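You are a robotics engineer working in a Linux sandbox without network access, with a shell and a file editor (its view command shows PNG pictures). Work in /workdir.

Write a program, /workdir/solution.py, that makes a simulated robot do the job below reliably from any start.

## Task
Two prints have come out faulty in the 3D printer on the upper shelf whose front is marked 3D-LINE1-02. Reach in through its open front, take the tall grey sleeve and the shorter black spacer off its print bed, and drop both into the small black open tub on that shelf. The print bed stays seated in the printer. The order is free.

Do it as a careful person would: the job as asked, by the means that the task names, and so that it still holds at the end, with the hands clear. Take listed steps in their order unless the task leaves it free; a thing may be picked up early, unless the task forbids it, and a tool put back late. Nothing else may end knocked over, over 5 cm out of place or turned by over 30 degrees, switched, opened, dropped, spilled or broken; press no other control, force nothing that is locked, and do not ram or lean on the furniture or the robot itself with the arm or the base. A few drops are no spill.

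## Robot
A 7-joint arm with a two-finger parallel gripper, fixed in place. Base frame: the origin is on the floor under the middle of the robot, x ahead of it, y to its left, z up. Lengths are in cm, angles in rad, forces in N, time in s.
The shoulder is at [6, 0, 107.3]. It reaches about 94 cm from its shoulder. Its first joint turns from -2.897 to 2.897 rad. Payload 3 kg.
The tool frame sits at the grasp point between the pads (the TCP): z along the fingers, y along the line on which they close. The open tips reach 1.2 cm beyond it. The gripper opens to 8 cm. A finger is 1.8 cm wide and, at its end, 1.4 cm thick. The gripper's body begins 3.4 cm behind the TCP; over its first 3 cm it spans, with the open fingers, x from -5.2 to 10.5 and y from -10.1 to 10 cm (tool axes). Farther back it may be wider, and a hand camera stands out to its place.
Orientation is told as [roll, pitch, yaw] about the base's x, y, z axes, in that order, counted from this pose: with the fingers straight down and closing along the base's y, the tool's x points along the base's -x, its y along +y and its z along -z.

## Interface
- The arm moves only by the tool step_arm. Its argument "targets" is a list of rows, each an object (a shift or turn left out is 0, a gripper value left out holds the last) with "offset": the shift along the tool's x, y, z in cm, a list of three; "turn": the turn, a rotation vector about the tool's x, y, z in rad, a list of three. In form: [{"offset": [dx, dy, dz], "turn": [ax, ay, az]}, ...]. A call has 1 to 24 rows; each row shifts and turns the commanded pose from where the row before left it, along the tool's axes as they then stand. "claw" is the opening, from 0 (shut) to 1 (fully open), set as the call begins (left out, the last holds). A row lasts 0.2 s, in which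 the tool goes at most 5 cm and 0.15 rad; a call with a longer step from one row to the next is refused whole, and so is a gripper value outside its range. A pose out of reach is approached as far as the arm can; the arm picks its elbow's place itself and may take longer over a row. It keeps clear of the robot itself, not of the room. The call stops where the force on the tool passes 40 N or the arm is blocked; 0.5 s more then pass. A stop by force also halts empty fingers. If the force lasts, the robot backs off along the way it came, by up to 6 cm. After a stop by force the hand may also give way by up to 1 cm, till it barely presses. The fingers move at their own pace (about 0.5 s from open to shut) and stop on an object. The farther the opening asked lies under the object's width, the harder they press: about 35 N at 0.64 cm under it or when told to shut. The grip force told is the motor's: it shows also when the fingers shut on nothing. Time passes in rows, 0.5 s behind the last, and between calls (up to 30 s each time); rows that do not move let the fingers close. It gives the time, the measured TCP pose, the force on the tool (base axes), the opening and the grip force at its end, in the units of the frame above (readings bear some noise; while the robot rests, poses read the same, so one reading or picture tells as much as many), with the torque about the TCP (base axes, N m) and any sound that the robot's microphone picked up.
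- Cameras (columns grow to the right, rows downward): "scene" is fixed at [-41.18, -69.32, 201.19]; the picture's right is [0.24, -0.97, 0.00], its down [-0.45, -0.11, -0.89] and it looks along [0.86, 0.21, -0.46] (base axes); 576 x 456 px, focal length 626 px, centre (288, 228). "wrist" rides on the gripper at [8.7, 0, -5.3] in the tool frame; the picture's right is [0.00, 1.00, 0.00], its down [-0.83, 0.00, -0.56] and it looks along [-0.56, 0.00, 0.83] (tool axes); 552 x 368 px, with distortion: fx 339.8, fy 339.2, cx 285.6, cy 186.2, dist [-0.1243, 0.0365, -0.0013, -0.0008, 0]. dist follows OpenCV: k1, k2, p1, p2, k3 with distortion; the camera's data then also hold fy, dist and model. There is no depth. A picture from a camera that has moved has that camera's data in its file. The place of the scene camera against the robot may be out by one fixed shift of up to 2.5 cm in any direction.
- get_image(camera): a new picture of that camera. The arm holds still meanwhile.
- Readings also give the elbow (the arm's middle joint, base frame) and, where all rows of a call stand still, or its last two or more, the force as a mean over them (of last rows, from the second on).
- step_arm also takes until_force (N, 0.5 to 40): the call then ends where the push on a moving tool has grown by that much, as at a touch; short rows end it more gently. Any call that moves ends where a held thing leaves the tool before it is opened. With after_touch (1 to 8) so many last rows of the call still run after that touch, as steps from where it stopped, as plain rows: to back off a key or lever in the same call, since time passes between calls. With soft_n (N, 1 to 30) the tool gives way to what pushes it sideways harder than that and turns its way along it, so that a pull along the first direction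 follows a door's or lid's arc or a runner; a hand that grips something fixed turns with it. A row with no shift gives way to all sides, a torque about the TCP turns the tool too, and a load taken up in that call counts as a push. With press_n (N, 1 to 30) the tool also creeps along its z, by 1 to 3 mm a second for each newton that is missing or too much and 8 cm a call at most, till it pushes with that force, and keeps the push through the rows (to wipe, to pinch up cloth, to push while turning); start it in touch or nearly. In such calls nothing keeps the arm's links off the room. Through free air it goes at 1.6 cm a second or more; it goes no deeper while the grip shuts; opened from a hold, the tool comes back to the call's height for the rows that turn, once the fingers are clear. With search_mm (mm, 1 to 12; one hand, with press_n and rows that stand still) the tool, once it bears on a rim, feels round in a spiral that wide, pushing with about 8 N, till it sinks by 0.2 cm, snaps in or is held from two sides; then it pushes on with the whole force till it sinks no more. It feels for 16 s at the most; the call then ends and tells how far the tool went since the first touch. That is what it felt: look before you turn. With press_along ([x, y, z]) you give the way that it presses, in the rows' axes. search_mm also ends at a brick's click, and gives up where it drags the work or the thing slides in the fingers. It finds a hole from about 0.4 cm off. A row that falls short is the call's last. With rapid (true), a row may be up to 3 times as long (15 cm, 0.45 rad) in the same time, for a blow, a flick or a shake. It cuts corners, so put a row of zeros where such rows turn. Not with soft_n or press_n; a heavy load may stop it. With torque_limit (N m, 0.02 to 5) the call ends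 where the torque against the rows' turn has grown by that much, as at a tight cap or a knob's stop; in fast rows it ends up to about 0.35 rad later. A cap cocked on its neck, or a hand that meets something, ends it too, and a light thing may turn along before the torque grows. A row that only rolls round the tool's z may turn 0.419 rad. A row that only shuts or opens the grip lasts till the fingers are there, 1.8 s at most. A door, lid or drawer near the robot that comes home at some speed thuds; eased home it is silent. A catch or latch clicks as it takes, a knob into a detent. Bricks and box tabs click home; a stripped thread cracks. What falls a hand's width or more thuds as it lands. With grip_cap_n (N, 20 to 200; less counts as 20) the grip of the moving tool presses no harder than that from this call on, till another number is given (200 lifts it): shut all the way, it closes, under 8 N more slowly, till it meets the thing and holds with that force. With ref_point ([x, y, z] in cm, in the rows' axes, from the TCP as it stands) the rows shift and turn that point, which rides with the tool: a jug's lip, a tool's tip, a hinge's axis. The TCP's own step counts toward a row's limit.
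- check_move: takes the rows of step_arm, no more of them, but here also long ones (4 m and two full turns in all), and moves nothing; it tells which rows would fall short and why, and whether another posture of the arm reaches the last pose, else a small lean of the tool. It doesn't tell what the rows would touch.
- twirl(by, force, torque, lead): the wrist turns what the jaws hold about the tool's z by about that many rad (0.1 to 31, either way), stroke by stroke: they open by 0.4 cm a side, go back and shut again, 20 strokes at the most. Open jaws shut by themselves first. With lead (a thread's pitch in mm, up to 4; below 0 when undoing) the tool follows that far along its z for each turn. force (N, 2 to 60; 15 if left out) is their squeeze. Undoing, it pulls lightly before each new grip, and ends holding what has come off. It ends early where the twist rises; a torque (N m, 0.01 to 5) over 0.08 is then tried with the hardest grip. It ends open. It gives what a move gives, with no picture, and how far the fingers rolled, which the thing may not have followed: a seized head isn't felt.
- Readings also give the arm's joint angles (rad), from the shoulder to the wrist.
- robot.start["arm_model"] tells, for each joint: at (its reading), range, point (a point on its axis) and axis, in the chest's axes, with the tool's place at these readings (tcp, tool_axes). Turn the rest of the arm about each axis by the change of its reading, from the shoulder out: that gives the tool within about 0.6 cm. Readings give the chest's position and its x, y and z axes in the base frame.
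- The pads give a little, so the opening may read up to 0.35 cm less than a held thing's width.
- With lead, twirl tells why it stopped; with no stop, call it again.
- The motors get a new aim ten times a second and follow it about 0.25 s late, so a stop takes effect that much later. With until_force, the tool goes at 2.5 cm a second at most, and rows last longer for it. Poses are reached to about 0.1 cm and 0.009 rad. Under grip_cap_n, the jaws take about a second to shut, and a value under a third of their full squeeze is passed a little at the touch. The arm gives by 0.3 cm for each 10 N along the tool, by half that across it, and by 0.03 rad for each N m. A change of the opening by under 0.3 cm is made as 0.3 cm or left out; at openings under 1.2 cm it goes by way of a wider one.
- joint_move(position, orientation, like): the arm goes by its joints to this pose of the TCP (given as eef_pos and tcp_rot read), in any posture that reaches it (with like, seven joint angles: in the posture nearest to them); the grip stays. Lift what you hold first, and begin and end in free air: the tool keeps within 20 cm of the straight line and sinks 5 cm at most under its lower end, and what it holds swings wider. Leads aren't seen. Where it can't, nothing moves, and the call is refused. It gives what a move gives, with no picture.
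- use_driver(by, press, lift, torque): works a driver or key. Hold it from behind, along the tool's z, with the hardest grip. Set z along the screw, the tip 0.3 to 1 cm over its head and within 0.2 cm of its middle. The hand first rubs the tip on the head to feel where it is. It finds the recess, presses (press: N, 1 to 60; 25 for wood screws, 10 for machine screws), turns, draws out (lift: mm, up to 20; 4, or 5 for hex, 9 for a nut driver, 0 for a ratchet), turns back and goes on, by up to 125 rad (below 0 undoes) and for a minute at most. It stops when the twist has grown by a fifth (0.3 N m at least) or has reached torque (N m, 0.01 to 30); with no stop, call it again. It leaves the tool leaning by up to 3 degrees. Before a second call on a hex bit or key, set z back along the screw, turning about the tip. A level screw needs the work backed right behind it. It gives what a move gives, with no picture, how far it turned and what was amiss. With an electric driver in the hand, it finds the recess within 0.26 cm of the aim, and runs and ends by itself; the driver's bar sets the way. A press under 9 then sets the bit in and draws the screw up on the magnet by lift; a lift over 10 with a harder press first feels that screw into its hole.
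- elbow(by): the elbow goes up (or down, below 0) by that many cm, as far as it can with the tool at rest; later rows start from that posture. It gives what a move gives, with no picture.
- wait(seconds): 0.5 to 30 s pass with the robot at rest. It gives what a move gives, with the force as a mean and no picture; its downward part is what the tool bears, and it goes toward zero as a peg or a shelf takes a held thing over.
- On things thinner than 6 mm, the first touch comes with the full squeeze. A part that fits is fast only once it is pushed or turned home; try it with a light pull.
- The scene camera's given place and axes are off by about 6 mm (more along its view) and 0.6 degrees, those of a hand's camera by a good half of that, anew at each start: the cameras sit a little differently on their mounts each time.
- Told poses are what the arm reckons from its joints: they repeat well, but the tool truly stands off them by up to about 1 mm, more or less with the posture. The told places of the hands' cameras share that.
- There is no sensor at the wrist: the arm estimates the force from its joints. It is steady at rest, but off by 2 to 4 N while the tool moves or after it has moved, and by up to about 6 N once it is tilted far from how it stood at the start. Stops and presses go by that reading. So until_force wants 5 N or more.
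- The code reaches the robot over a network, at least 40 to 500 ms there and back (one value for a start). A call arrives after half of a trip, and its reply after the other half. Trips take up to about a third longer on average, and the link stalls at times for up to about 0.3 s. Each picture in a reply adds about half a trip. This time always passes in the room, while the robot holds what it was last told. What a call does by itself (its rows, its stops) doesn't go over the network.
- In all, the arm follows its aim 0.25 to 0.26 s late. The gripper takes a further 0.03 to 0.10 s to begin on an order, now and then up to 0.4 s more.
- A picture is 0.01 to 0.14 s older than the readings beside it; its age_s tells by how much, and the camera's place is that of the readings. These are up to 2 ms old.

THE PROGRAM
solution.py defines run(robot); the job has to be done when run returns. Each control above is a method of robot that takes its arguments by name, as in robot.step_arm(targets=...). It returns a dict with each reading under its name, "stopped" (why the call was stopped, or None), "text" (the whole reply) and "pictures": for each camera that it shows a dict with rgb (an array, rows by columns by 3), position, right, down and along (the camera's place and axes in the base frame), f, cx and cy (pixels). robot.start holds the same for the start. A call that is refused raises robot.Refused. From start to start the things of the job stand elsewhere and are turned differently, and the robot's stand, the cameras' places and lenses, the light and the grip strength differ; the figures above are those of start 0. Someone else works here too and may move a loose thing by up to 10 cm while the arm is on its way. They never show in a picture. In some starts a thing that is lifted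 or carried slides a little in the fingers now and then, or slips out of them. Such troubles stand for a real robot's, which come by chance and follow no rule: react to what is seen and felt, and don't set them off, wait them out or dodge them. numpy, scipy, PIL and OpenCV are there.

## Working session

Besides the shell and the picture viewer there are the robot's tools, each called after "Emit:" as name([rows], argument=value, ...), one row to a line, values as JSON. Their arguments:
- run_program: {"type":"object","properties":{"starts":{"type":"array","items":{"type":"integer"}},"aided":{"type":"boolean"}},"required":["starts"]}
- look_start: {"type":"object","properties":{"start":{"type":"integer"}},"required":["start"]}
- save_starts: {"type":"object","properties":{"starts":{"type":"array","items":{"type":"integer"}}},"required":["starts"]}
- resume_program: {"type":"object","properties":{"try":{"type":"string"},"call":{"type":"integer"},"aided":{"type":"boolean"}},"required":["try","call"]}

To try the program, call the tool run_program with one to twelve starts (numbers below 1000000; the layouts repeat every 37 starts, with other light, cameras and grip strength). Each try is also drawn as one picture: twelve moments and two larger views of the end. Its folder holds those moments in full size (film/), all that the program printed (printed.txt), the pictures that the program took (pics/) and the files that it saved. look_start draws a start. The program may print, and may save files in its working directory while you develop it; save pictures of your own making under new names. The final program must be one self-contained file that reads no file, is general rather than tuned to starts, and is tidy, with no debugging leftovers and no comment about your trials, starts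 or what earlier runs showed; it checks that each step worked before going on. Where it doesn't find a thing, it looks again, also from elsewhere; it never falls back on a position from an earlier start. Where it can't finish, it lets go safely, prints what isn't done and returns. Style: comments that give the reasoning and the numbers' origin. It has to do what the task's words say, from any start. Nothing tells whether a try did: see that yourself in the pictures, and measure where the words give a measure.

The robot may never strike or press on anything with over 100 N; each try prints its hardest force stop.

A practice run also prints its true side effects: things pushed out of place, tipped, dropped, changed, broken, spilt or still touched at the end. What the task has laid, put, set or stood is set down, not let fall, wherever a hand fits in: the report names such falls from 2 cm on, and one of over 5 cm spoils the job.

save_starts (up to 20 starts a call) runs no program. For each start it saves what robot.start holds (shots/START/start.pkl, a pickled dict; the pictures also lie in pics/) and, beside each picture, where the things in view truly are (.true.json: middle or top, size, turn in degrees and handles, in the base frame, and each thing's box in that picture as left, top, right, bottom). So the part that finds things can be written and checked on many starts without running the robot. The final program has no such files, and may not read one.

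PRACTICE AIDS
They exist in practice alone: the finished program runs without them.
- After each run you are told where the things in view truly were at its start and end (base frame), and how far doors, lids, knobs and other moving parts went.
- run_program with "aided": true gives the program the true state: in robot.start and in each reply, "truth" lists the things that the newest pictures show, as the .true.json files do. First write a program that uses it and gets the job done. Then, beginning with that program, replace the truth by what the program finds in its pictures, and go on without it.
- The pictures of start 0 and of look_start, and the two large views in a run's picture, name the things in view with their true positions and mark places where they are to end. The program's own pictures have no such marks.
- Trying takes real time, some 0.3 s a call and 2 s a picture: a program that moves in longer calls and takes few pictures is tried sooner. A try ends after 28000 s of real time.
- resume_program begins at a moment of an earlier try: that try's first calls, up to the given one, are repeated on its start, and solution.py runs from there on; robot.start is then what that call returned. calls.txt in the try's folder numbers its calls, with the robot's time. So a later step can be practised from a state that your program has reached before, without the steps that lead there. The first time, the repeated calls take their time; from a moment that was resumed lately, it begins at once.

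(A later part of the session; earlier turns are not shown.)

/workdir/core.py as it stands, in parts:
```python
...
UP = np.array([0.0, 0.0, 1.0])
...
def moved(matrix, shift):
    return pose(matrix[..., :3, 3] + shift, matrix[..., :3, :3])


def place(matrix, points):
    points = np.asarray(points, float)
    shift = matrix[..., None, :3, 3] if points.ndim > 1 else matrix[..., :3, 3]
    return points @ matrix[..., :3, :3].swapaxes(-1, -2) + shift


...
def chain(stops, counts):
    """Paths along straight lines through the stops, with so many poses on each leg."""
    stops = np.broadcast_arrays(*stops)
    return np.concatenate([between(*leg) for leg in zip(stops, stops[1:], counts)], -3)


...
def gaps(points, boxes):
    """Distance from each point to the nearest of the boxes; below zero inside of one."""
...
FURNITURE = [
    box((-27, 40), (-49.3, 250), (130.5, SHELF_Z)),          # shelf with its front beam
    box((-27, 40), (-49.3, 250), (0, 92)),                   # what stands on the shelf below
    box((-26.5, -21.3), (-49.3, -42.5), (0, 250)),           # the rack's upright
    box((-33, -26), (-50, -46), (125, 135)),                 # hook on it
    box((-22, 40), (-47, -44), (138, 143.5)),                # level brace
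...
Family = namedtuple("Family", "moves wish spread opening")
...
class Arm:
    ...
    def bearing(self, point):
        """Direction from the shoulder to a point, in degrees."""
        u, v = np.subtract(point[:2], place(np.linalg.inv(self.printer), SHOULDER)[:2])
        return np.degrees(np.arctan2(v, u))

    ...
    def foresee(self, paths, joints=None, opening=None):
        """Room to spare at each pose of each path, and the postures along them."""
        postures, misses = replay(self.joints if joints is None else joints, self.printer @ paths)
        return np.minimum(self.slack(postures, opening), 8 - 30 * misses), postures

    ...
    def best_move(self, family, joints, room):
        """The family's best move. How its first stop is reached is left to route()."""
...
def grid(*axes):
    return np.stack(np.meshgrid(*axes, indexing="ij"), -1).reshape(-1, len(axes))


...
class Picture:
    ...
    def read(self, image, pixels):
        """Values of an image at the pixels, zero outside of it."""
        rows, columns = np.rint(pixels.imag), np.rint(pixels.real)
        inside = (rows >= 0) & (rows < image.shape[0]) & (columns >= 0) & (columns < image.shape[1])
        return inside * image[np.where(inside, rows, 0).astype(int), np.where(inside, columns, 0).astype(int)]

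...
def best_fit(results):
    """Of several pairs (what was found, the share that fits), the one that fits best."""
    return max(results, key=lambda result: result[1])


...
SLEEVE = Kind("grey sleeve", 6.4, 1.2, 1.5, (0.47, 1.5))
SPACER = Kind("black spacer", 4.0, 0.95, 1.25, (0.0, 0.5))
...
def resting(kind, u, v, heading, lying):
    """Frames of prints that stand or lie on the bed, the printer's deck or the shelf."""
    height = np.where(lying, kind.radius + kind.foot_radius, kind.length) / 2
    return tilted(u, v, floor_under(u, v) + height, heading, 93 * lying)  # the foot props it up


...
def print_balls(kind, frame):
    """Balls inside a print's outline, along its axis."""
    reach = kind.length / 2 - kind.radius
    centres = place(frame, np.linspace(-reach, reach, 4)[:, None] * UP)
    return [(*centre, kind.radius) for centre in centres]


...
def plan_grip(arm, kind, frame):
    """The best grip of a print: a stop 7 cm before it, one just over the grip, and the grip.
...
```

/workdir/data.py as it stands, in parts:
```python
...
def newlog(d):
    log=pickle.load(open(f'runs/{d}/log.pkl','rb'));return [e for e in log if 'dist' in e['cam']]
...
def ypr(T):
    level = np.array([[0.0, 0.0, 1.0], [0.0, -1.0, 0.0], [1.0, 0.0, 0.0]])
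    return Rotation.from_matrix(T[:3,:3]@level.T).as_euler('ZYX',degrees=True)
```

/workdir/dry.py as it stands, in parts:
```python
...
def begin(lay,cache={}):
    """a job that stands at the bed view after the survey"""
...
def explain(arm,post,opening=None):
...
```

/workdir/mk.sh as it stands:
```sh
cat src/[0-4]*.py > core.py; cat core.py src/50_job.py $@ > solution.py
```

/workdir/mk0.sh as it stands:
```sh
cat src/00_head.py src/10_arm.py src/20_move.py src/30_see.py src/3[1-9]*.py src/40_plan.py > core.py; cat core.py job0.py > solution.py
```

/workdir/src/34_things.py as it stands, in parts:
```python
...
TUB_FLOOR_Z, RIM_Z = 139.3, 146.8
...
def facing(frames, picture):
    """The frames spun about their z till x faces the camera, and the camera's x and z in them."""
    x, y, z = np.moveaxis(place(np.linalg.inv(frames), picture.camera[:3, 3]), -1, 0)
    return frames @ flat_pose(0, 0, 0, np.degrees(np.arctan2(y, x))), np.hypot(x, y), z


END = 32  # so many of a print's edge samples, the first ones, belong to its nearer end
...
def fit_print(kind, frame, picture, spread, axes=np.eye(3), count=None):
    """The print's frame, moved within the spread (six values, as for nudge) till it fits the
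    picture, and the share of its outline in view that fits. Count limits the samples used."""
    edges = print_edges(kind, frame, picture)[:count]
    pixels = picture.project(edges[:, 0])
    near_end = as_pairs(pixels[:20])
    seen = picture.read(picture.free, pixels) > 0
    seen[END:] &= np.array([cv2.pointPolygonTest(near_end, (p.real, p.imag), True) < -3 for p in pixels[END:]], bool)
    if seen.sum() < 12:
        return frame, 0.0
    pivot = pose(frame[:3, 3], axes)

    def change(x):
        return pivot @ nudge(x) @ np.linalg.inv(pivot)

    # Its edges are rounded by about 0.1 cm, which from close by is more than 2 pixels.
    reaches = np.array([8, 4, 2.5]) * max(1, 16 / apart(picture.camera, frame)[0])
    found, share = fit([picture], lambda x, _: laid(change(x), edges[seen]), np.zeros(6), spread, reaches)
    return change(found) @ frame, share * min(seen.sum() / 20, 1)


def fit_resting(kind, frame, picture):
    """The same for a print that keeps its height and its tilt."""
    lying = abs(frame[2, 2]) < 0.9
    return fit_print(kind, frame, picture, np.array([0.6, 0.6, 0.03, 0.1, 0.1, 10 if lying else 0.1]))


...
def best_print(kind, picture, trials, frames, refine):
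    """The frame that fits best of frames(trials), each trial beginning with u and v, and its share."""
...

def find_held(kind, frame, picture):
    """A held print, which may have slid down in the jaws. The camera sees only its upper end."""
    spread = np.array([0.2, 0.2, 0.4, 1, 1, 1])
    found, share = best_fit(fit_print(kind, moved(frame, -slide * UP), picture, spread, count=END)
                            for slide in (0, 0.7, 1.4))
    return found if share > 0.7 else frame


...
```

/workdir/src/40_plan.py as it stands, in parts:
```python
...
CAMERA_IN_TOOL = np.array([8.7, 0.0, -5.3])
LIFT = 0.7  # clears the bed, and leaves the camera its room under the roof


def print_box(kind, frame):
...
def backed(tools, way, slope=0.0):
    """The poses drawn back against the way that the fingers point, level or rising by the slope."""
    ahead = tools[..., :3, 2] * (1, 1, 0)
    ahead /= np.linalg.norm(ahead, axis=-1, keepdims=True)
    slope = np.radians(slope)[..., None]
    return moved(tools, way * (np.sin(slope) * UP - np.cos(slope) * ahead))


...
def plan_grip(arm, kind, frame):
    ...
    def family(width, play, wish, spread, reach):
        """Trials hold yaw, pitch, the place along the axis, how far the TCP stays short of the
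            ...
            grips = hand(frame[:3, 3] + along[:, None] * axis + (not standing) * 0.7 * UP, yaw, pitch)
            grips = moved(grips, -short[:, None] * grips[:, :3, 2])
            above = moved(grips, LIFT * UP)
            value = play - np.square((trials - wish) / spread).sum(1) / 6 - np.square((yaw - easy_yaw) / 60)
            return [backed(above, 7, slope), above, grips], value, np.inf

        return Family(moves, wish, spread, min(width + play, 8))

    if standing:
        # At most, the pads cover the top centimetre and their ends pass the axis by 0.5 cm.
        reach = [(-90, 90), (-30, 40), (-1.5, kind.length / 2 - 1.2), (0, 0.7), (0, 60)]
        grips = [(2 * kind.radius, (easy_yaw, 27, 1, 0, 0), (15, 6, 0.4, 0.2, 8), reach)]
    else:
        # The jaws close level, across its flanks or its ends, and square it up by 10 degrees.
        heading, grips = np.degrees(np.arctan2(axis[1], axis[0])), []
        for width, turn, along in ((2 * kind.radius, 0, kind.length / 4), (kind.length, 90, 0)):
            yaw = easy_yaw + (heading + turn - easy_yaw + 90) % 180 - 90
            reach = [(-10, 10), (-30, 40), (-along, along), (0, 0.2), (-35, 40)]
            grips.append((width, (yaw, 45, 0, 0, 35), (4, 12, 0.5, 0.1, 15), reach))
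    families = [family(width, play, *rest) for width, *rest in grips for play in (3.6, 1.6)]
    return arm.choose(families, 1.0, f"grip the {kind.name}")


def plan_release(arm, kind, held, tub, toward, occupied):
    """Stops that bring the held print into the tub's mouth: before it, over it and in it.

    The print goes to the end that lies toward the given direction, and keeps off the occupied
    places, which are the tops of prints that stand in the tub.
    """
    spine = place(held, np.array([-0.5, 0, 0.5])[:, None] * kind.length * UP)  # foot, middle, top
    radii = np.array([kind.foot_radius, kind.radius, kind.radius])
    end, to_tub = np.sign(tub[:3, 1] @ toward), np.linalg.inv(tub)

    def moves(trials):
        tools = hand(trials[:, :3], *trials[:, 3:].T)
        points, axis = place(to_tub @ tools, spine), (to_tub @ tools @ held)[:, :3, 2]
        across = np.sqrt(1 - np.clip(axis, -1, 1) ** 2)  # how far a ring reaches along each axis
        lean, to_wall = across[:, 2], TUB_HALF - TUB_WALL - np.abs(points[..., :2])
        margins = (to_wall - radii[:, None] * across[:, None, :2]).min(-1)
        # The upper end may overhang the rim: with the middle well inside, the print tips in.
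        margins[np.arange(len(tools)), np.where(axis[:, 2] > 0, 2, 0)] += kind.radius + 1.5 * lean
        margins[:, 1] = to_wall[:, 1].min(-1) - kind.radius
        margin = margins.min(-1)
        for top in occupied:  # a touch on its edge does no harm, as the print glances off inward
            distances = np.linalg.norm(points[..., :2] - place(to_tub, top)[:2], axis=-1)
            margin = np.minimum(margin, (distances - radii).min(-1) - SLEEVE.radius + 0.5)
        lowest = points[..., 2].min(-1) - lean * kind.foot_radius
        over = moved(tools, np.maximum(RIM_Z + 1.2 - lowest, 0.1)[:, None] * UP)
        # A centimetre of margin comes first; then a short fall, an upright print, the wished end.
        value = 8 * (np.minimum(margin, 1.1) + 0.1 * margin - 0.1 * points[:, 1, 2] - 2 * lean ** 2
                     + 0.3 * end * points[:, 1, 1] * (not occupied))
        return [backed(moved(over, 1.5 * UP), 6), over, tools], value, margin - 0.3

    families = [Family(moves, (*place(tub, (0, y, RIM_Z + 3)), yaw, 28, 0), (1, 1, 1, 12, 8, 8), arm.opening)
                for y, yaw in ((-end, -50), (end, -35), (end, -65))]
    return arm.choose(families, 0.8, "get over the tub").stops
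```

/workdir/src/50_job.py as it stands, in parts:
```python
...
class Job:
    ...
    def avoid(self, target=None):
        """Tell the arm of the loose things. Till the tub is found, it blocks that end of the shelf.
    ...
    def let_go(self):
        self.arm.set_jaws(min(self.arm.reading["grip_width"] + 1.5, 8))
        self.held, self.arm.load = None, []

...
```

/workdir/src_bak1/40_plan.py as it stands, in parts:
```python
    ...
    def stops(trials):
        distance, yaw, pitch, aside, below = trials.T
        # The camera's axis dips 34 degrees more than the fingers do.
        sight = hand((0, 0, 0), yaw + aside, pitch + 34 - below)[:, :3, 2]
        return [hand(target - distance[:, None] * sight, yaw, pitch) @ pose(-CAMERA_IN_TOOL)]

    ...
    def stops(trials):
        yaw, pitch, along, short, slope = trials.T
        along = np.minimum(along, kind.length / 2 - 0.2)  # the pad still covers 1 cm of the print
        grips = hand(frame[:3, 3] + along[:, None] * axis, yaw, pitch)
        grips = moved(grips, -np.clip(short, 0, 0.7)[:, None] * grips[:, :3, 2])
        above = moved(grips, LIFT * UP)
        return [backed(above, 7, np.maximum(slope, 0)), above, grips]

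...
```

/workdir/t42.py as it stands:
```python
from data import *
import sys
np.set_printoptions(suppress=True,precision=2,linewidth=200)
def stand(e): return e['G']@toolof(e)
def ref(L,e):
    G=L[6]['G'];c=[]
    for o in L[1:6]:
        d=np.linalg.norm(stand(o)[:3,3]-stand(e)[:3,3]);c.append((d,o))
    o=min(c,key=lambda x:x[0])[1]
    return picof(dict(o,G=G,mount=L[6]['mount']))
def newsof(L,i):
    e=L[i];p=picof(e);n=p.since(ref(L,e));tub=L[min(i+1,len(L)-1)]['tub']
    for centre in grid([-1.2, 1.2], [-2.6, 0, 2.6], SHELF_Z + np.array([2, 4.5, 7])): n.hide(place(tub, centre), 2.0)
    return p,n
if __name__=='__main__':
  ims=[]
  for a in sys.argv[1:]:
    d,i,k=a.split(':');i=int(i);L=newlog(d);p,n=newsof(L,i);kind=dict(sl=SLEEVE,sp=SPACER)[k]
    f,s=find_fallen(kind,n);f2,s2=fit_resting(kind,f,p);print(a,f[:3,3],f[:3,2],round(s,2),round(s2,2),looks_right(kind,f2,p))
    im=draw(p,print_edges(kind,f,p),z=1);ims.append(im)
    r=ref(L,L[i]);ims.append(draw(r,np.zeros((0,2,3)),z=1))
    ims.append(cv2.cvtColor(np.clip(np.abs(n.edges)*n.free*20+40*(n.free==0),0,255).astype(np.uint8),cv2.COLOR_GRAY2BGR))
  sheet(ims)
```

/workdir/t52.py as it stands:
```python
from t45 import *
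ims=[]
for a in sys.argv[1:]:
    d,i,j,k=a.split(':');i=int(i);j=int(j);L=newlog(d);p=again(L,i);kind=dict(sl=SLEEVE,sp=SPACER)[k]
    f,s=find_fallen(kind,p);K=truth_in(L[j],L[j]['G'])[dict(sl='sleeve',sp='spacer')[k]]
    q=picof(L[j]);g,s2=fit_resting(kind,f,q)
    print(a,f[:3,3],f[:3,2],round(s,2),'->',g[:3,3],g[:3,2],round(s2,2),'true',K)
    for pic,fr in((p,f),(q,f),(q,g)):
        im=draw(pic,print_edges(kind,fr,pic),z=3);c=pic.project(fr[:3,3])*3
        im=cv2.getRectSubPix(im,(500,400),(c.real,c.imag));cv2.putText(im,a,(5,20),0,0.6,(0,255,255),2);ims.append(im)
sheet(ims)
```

View /workdir/view/s.png

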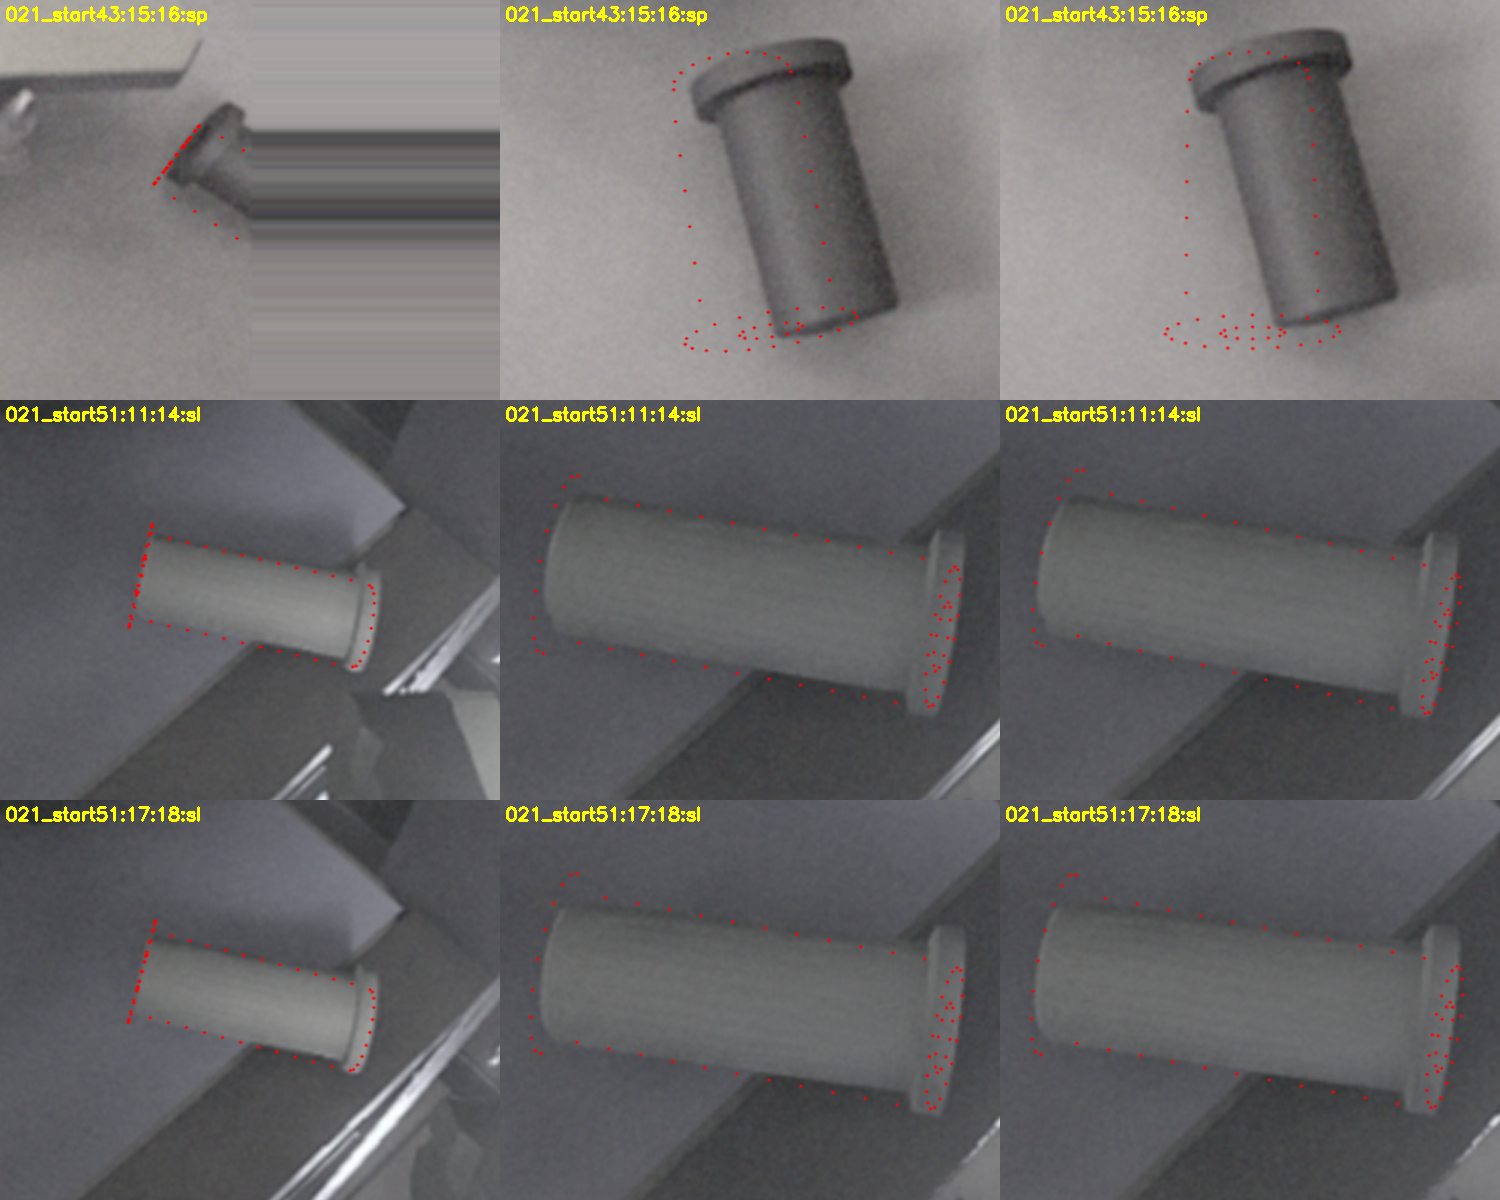

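```bash
cd /workdir && export OMP_NUM_THREADS=1; sh mk.sh devlog.py; cat t51.py; cat > t53.py <<'E'
from t45 import *
for d in sorted(glob.glob('runs/0[12]*_start*')):
    d=os.path.basename(d)
    if d<'016':continue
    try:L=newlog(d)
    except Exception:continue
    seen=set()
    for i,e in enumerate(L):
        if not e.get('truth') or 'G' not in e or e['tub'] is None:continue
        G=e['G'];inv=np.linalg.inv(G);yaw=np.degrees(np.arctan2(G[1,0],G[0,0]))
        for x in e['truth']:
            if x['name'] in('printed sleeve','printed spacer'):
                p=place(inv,x['centre'])
                if p[1]<34 and (p[2]<149 or x['tilt']>30) and np.linalg.norm(p[:2]-e['tub'][:2,3])>4.5 and not e['held']:
                    key=(x['name'],tuple(np.round(p/2)))
                    if key not in seen: seen.add(key);print(d,i,x['name'][8:],p.round(1),x['tilt'],{k:v for k,v in x.items() if k not in('name','centre','tilt','box','size')} if len(sys.argv)>1 else '')
E
python t53.py
```

```text
from dry import *
lay,u,v=int(sys.argv[1]),float(sys.argv[2]),float(sys.argv[3])
job,r=begin(lay);arm=job.arm;print(arm.limits.T)
job.left=[S.SPACER];job.places={S.SPACER:resting(SPACER,u,v,0,0)};job.avoid(S.SPACER)
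def choose(families,room,purpose):
    for arm.care in (1,.4,0):
        for rise,j in arm.elbow_places():
            for fam in families:
                m=arm.best_move(fam,j,room);sl,po=arm.foresee(chain([arm.tool,*m.stops],[5,3,3])[None],j,fam.opening);k=4+sl[0,4:].argmin()
                print(arm.care,round(rise,1),fam.opening,round(m.least,2),m.stops[2][:3,3],ypr(m.stops[2]),po[0,k],k,explain(arm,po[0,k],fam.opening)[:3])
arm.choose=choose
S.plan_grip(arm,S.SPACER,job.places[S.SPACER])
016_start64 15 spacer [-12.2 -16.6 145.8] 95 
016_start67 7 sleeve [-23.1 -14.8 140.3] 93 
017_start38 11 sleeve [-14.5 -10.8 147.9] 0 
017_start38 16 spacer [ -3.4 -21.1 145.8] 95 
017_start39 11 sleeve [-12.9 -16.4 147.9] 0 
017_start39 16 spacer [ -4.3 -22.2 145.8] 95 
017_start40 11 sleeve [-20.2 -28.4 140.3] 93 
017_start40 16 spacer [-46.3   1.7   2. ] 180 
017_start41 11 sleeve [-44.6 -17.6   1.4] 93 
017_start41 16 spacer [-13.3 -19.3 145.8] 95 
017_start42 11 sleeve [-14.1 -24.9 147.9] 0 
017_start42 16 spacer [-18.4 -12.9 140. ] 95 
017_start43 11 sleeve [-15.4 -19.6 147.9] 0 
017_start43 16 spacer [-50.3 -29.7   1.1] 95 
017_start44 11 sleeve [-24.  -19.3 140.2] 93 
017_start44 16 spacer [-12.9 -10.9 146.7] 0 
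017_start46 11 sleeve [-18.5 -15.6 140.3] 93 
017_start47 16 spacer [-22.  -20.4 140.9] 0 
017_start48 11 sleeve [-24.7 -17.  140.2] 93 
017_start48 16 spacer [-13.7 -25.8 145.8] 95 
019_start84 9 sleeve [-10.5 -22.5 147.9] 0 
020_start39 10 sleeve [-10.9 -29.  145.9] 96 
020_start40 10 sleeve [-13.2 -20.9 147.9] 0 
020_start40 19 spacer [-13.6 -16.8 146.7] 0 
020_start41 10 sleeve [-13.5 -23.9 146.1] 93 
020_start41 19 spacer [-13.1 -16.6 145.8] 95 
020_start42 10 sleeve [-11.7 -26.4 147.9] 0 
020_start42 19 spacer [-12.5 -23.4 145.8] 95 
020_start47 10 sleeve [-11.3 -24.  146.1] 93 
020_start48 10 sleeve [-13.7 -26.5 147.9] 0 
020_start51 10 sleeve [-13.6 -28.4 147.9] 0 
020_start51 19 spacer [ -9.9 -16.5 145.8] 95 
021_start38 9 sleeve [ -8.6 -19.8 147.9] 0 
021_start39 9 sleeve [-10.9 -25.8 147.9] 0 
021_start40 9 sleeve [-15.  -26.1 147.9] 0 
021_start40 21 sleeve [-19.2 -29.7 142.5] 0 
021_start40 21 spacer [-19.2 -26.7 141.3] 0 
021_start41 9 sleeve [-11.  -19.1 146.1] 93 
021_start42 9 sleeve [-10.6 -21.2 146.1] 93 
021_start42 14 sleeve [-24.4 -41.  140.1] 90 
021_start43 15 spacer [ -9.7 -19.4 145.8] 95 
021_start44 17 spacer [-15.3 -25.5 146.7] 0 
021_start47 9 sleeve [ -9.5 -20.3 146.1] 93 
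021_start48 9 sleeve [-13.  -27.4 147.9] 0 
021_start49 9 sleeve [ -6.2 -23.  146.1] 93 
021_start50 9 sleeve [ -8.  -20.  147.9] 0 
021_start51 9 sleeve [-22.1 -35.7 140.3] 93 
```

```bash
cd /workdir && export OMP_NUM_THREADS=1; cat > t54.py <<'E'
from dry import *
def cases(n,seed=0):
    rnd=np.random.default_rng(seed);out=[]
    while len(out)<n:
        kind=rnd.integers(2);u,v,h=rnd.uniform(-14,-4),rnd.uniform(-26,-16),rnd.uniform(0,360)
        K=(SLEEVE,SPACER)[kind];f=resting(K,u,v,h,1)
        b=np.array(print_balls(K,f))
        if f[2,3]>148 or (gaps(b[:,:3],FURNITURE)-b[:,3]).min()<0:continue
        out.append((int(rnd.integers(37)),int(kind),u,v,h))
    return out
def one(c):
    lay,kind,u,v,h=c;kind=(S.SLEEVE,S.SPACER)[kind]
    job,r=begin(lay);arm=job.arm;job.left=[kind];job.places={kind:resting(kind,u,v,h,1)};job.avoid(kind);out=[]
    def choose(families,room,purpose):
        arm.care=.4;j=arm.joints
        for fam in families:
            m=arm.best_move(fam,j,room);sl,po=arm.foresee(chain([arm.tool,*m.stops],[5,3,3])[None],j,fam.opening);k=4+sl[0,4:].argmin()
            out.append((round(m.least,2),fam.opening,ypr(m.stops[2]).round(),k,explain(arm,po[0,k],fam.opening)[:3]))
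    arm.choose=choose
    S.plan_grip(arm,kind,job.places[kind]);b=max(out,key=lambda x:x[0])
    return f"{lay} {kind.name} {u:.1f} {v:.1f} h{(h+90)%180-90:.0f} bear{arm.bearing((u,v)):.0f} {b}"
if __name__=='__main__':
    for o in Pool(2).imap(one,cases(int(sys.argv[1]))):print(o,flush=True)
E
time python t54.py 30 | sed 's/np.float64//g; s/np.int64//g; s/array//g'
```

```text
23 black spacer -11.3 -25.6 h6 bear-24 ((0.51), 3.5, ([ 4., 43., -0.]), (10), [(0.51, (7.0, 0.0, 2.45, 0.3), 10), (0.51, (7.0, 0.0, -2.45, 0.3), 10), (0.51, (7.0, 0.0, 2.45, 0.3), 21)])
0 black spacer -5.4 -25.7 h83 bear-27 ((-0.18), 7.6, ([ 0., 37.,  0.]), (7), [(-0.18, (7.0, 0.0, 4.5, 0.3), 21), (0.11, (7.0, 0.0, 4.8, -1.3), 21), (0.26, (7.0, 0.0, -7.2, -5.3), 13)])
6 black spacer -5.4 -20.6 h-72 bear-24 ((-1.18), 5.6, ([28., 39., -0.]), (7), [(-1.18, (7.0, 0.0, -3.5, 0.3), 13), (-0.91, (7.0, 0.0, -3.8, -1.3), 13), (-0.3, (7.0, 0.0, 7.2, -5.3), 21)])
15 grey sleeve -13.7 -24.8 h61 bear-29 ((0.66), 8, ([-28.,  44.,   0.]), (10), [(0.66, (7.0, 0.0, 4.7, 0.3), 28), (0.68, (7.0, 0.0, -4.7, 0.3), 28), (0.7, (7.0, 0.0, 4.7, 0.3), 10)])
23 black spacer -7.8 -22.2 h-1 bear-21 ((0.53), 5.5, ([ 8., 44., -0.]), (8), [(0.53, (7.0, 0.0, -3.45, 0.3), 13), (1.01, (7.0, 0.0, 3.45, 0.3), 10), (1.01, (7.0, 0.0, -3.45, 0.3), 10)])
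36 black spacer -7.1 -19.5 h68 bear-21 ((-2.24), 5.6, ([-32.,  46.,  -0.]), (10), [(-2.24, (7.0, 0.0, -3.8, -1.3), 13), (-2.03, (7.0, 0.0, -3.5, 0.3), 13), (-1.33, (7.0, 0.0, -4.199999999999999, -2.7), 13)])
14 black spacer -12.6 -18.8 h9 bear-21 ((0.48), 5.5, ([ 8., 42.,  0.]), (10), [(0.48, (7.0, 0.0, 3.45, 0.3), 10), (0.48, (7.0, 0.0, -3.45, 0.3), 10), (1.46, (7.0, 0.0, 3.75, -1.3), 10)])
26 grey sleeve -10.4 -20.3 h-64 bear-13 ((0.66), 8, ([25., 44.,  0.]), (10), [(0.66, (7.0, 0.0, -4.7, 0.3), 28), (0.68, (7.0, 0.0, 4.7, 0.3), 28), (0.7, (7.0, 0.0, 4.7, 0.3), 10)])
9 black spacer -10.6 -22.1 h-40 bear-26 ((0.23), 3.5, ([-30.,  54.,   0.]), (10), [(0.23, (7.0, -1.0, -9.2, -4.3), 14), (0.49, (7.0, -1.0, -9.2, -4.3), 13), (0.5, (7.0, 0.0, -7.2, -5.3), 14)])
29 grey sleeve -11.6 -17.2 h21 bear-15 ((-0.17), 6.0, ([11., 15., -0.]), (10), [(-0.17, 'joint', 6), (0.49, (7.0, -3.2, 0.0, -5.4), 10), (0.97, (7.0, 0.0, 3.7, 0.3), 10)])
12 black spacer -12.5 -21.5 h-73 bear-11 ((0.48), 7.6, ([16., 42., -0.]), (10), [(0.48, (7.0, 0.0, 4.5, 0.3), 10), (0.48, (7.0, 0.0, -4.5, 0.3), 10), (1.38, (7.0, -3.2, 0.0, -5.4), 10)])
8 black spacer -13.5 -22.0 h71 bear-44 ((0.48), 7.6, ([-19.,  43.,   0.]), (10), [(0.48, (7.0, 0.0, 4.5, 0.3), 10), (0.48, (7.0, 0.0, -4.5, 0.3), 10), (1.47, (7.0, 0.0, 4.8, -1.3), 10)])
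3 black spacer -8.2 -23.0 h62 bear-18 ((-0.15), 5.6, ([-18.,  47.,   0.]), (10), [(-0.15, (7.0, -1.0, -9.2, -4.3), 13), (-0.15, (7.0, 0.0, -4.199999999999999, -2.7), 13), (-0.14, (7.0, -1.0, -9.2, -4.3), 14)])
7 black spacer -4.6 -22.3 h38 bear-35 ((-1.06), 5.6, ([-42.,  42.,   0.]), (10), [(-1.06, (7.0, 0.0, -4.199999999999999, -2.7), 13), (-1.02, (7.0, -1.0, -9.2, -4.3), 13), (-0.91, (7.0, 0.0, -7.2, -5.3), 13)])
23 black spacer -4.7 -21.6 h-16 bear-20 ((-1.04), 3.5, ([-13.,  42.,   0.]), (10), [(-1.04, (7.0, -1.0, -9.2, -4.3), 13), (-0.93, (7.0, 0.0, -4.8, -5.3), 13), (-0.93, (7.0, 0.0, -7.2, -5.3), 13)])
18 grey sleeve -9.7 -19.8 h-2 bear-21 ((0.74), 6.0, ([ 0., 45., -0.]), (10), [(0.74, (7.0, 0.0, 3.7, 0.3), 10), (0.74, (7.0, 0.0, -3.7, 0.3), 10), (0.91, (7.0, 0.0, -3.7, 0.3), 13)])
35 black spacer -9.4 -18.4 h-1 bear-34 ((0.45), 5.5, ([ 1., 44.,  0.]), (10), [(0.45, (7.0, 0.0, 3.45, 0.3), 10), (0.45, (7.0, 0.0, -3.45, 0.3), 10), (0.76, (7.0, 0.0, -3.45, 0.3), 13)])
19 grey sleeve -6.1 -21.9 h84 bear-1 ((-1.81), 8, ([-16.,  52.,   0.]), (10), [(-1.81, (7.0, 0.0, -5.0, -1.3), 13), (-1.3, (7.0, 0.0, -4.7, 0.3), 13), (-0.82, (7.0, 0.0, -5.4, -2.7), 13)])
26 black spacer -4.7 -24.9 h82 bear-16 ((-0.99), 7.6, ([-4., 44., -0.]), (7), [(-0.99, (7.0, 0.0, 4.5, 0.3), 21), (-0.81, (7.0, 0.0, 4.8, -1.3), 21), (-0.28, (7.0, -1.0, -9.2, -4.3), 13)])
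34 black spacer -4.3 -25.9 h-49 bear-24 ((-0.82), 3.5, ([-39.,  44.,   0.]), (10), [(-0.82, (7.0, -1.0, -9.2, -4.3), 13), (-0.71, (7.0, 0.0, -7.2, -5.3), 13), (-0.29, (7.0, 0.0, 2.45, 0.3), 21)])
36 grey sleeve -4.4 -24.5 h-10 bear-24 ((-0.21), 4.0, ([-20.,  49.,   0.]), (10), [(-0.21, (7.0, -1.0, -9.2, -4.3), 13), (-0.09, (7.0, 0.0, -7.2, -5.3), 13), (-0.04, (7.0, 0.0, 2.7, 0.3), 21)])
32 grey sleeve -5.8 -21.2 h84 bear-4 ((-1.92), 8, ([-16.,  47.,  -0.]), (10), [(-1.92, (7.0, 0.0, -5.0, -1.3), 13), (-1.92, (7.0, 0.0, -4.7, 0.3), 13), (-1.0, (7.0, 0.0, -5.4, -2.7), 13)])
29 black spacer -4.8 -23.3 h14 bear-19 ((-2.14), 7.6, ([-66.,  37.,   0.]), (7), [(-2.14, (7.0, -3.2, 0.0, -5.4), 13), (-1.27, 'joint', 3), (-0.87, (7.0, 0.0, -5.199999999999999, -2.7), 15)])
16 black spacer -4.7 -25.6 h84 bear-37 ((-0.26), 7.6, ([ 4., 36.,  0.]), (7), [(-0.26, (7.0, 0.0, 4.5, 0.3), 21), (0.02, (7.0, 0.0, 4.8, -1.3), 21), (0.17, (7.0, 0.0, -7.2, -5.3), 13)])
22 grey sleeve -13.7 -18.8 h6 bear-45 ((-0.82), 8, ([-74.,  41.,   0.]), (10), [(-0.82, (7.0, -1.0, -9.2, -4.3), 13), (-0.71, (7.0, 0.0, -7.2, -5.3), 13), (-0.32, (7.0, -1.0, -9.2, -4.3), 14)])
8 black spacer -5.6 -25.3 h-56 bear-40 ((-0.92), 7.6, ([24., 51., -0.]), (7), [(-0.92, (7.0, 0.0, 4.5, 0.3), 21), (-0.45, (5.0, 8.8, 1.5, 0.0), 17), (-0.33, (7.0, 0.0, 4.8, -1.3), 21)])
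8 grey sleeve -5.1 -23.7 h45 bear-39 ((-0.7), 8, ([-41.,  43.,   0.]), (10), [(-0.7, (7.0, -1.0, -9.2, -4.3), 13), (-0.59, (7.0, 0.0, -7.2, -5.3), 13), (-0.59, (7.0, 0.0, -4.8, -5.3), 13)])
10 black spacer -8.1 -20.5 h-69 bear-17 ((0.49), 7.6, ([25., 45., -0.]), (10), [(0.49, (7.0, 0.0, 4.5, 0.3), 10), (0.49, (7.0, 0.0, -4.5, 0.3), 10), (0.72, (7.0, 0.0, -4.5, 0.3), 13)])
20 grey sleeve -11.1 -21.9 h-65 bear-25 ((0.67), 8, ([23., 42.,  0.]), (10), [(0.67, (7.0, 0.0, 4.7, 0.3), 28), (0.67, (7.0, 0.0, -4.7, 0.3), 28), (0.71, (7.0, 0.0, 4.7, 0.3), 10)])
23 black spacer -4.4 -22.3 h19 bear-20 ((0.17), 3.5, ([11., 36., -0.]), (10), [(0.17, (7.0, -3.2, 0.0, -5.4), 10), (0.34, (7.0, 0.0, 7.2, -5.3), 25), (0.34, (7.0, 0.0, 7.2, -5.3), 27)])
real	2m29.116s
user	4m45.404s
sys	0m7.166s
```

```bash
cd /workdir && export OMP_NUM_THREADS=1; cp -r src src_bak2; python - <<'E'
import re
def sub(f,a,b):
    s=open(f).read();assert s.count(a)==1,(f,a,s.count(a));open(f,'w').write(s.replace(a,b))
# release: fingers stay over the rim
sub('src/40_plan.py','''    end, to_tub = np.sign(tub[:3, 1] @ toward), np.linalg.inv(tub)
''','''    end, to_tub = np.sign(tub[:3, 1] @ toward), np.linalg.inv(tub)
    # The opened fingers are as wide as the mouth and would wedge in it, so their tips stay over it.
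    opening = min(arm.opening + LET_GO, 8)
    tips = grid([-0.9, 0.9], np.array([-1, 1]) * (opening / 2 + 1.4), [1.2])
''')
sub('src/40_plan.py','''        return [backed(moved(over, 1.5 * UP), 6), over, tools], value, margin - 0.3

    families = [Family(moves, (*place(tub, (0, y, RIM_Z + 3)), yaw, 28, 0), (1, 1, 1, 12, 8, 8), arm.opening)
''','''        margin = np.minimum(margin - 0.3, place(tools, tips)[..., 2].min(-1) - RIM_Z - 0.6)
        return [backed(moved(over, 1.5 * UP), 6), over, tools], value, margin

    families = [Family(moves, (*place(tub, (0, y, RIM_Z + 3)), yaw, 28, 0), (1, 1, 1, 12, 8, 8), opening)
''')
sub('src/40_plan.py','''LIFT = 0.7  # clears the bed, and leaves the camera its room under the roof
''','''LIFT = 0.7    # clears the bed, and leaves the camera its room under the roof
LET_GO = 1.5  # the jaws open by this much more than a print's width, which passes its foot ring
''')
sub('src/50_job.py','''self.arm.reading["grip_width"] + 1.5, 8))''','''self.arm.reading["grip_width"] + LET_GO, 8))''')
# grips
s=open('src/40_plan.py').read()
a=s.index('    if standing:\n');b=s.index('    return arm.choose(families, 1.0')
s=s[:a]+'''    def level(turn):
        """The yaw nearest the easy one at which the hand points along a lying print, plus turn."""
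        return easy_yaw + (np.degrees(np.arctan2(axis[1], axis[0])) + turn - easy_yaw + 90) % 180 - 90

    # At most, the pads cover the last centimetre of a print and their ends pass its axis by 0.5 cm.
    last, families = kind.length / 2 - 1.2, []
    for play in (3.6, 1.6):
        if standing:
            families.append(family(2 * kind.radius, play, (easy_yaw, 27, 1, 0, 0), (15, 6, 0.4, 0.2, 8),
                                   [(-90, 90), (-30, 40), (-1.5, last), (0, 0.7), (0, 60)]))
        else:
            # The jaws close level and square a lying print up: on its flanks by as much as the
            # play allows, on its ends by 10 degrees.
            skew = 12 + 5 * play
            families.append(family(2 * kind.radius, play, (level(0), 45, 0, 0, 35), (10, 12, 0.8, 0.1, 15),
                                   [(-skew, skew), (-30, 40), (-last, last), (0, 0.2), (-35, 40)]))
            families.append(family(kind.length, play, (level(90), 45, 0, 0, 35), (4, 12, 0.1, 0.1, 15),
                                   [(-10, 10), (-30, 40), (0, 0), (0, 0.2), (-35, 40)]))
'''+s[b:]
open('src/40_plan.py','w').write(s)
# seeing
sub('src/34_things.py','''    if seen.sum() < 12:
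''','''    spun, _, height = facing(frame, picture)
    if abs(height) < kind.length / 2 + 1:  # from the side, only the front of the nearer end's rim shows
        seen[:END] &= place(np.linalg.inv(spun), edges[:END, 0])[:, 0] > 0.5 * kind.radius
    if seen.sum() < 12:
''')
sub('src/34_things.py','''def find_held(''','''def find_again(kind, former, picture):
    """A print at or close to where it was seen before. A lying one may be the other way round."""
    frame, share = fit_resting(kind, former, picture)
    if abs(former[2, 2]) > 0.9:
        return frame, share
    steps, turns = np.arange(-1.5, 1.6, 0.3), np.add.outer([0, 180], np.arange(-30, 31, 6)).ravel()
    heading = np.degrees(np.arctan2(former[1, 2], former[0, 2]))
    trials = grid(former[0, 3] + steps, former[1, 3] + steps, heading + turns, [1])
    return best_fit([(frame, share), best_print(kind, picture, trials, lambda trials: resting(kind, *trials.T),
                                                lambda frame: fit_resting(kind, frame, picture))])


def find_held(''')
E
sh mk.sh devlog.py; sed -i 's/g,s2=fit_resting(kind,f,q)/t0=time.time();g,s2=find_again(kind,f,q);print(time.time()-t0)/' t52.py;  python t52.py 021_start43:15:16:sp 021_start51:11:14:sl 021_start42:10:11:sl 021_start42:10:13:sl
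```

```text
0.4797086715698242
021_start43:15:16:sp [-10.02 -18.91 145.8 ] [ 0.78  0.63 -0.05] 0.69 -> [ -9.61 -19.51 145.8 ] [-0.71 -0.7  -0.05] 0.87 true (array([ -9.68, -19.43, 145.8 ]), 95)
0.7411561012268066
021_start51:11:14:sl [-22.37 -35.9  140.25] [-0.82 -0.57 -0.05] 0.67 -> [-22.24 -35.9  140.25] [ 0.81  0.58 -0.05] 0.67 true (array([-22.14, -35.7 , 140.3 ]), 93)
0.4558267593383789
021_start42:10:11:sl [-10.74 -21.24 146.05] [-0.05  1.   -0.05] 0.73 -> [-10.61 -21.23 146.05] [-0.02  1.   -0.05] 0.62 true (array([-10.59, -21.22, 146.1 ]), 93)
0.44058656692504883
021_start42:10:13:sl [-10.74 -21.24 146.05] [-0.05  1.   -0.05] 0.73 -> [-10.59 -21.26 146.05] [-0.07  1.   -0.05] 0.91 true (array([-10.59, -21.22, 146.1 ]), 93)
```

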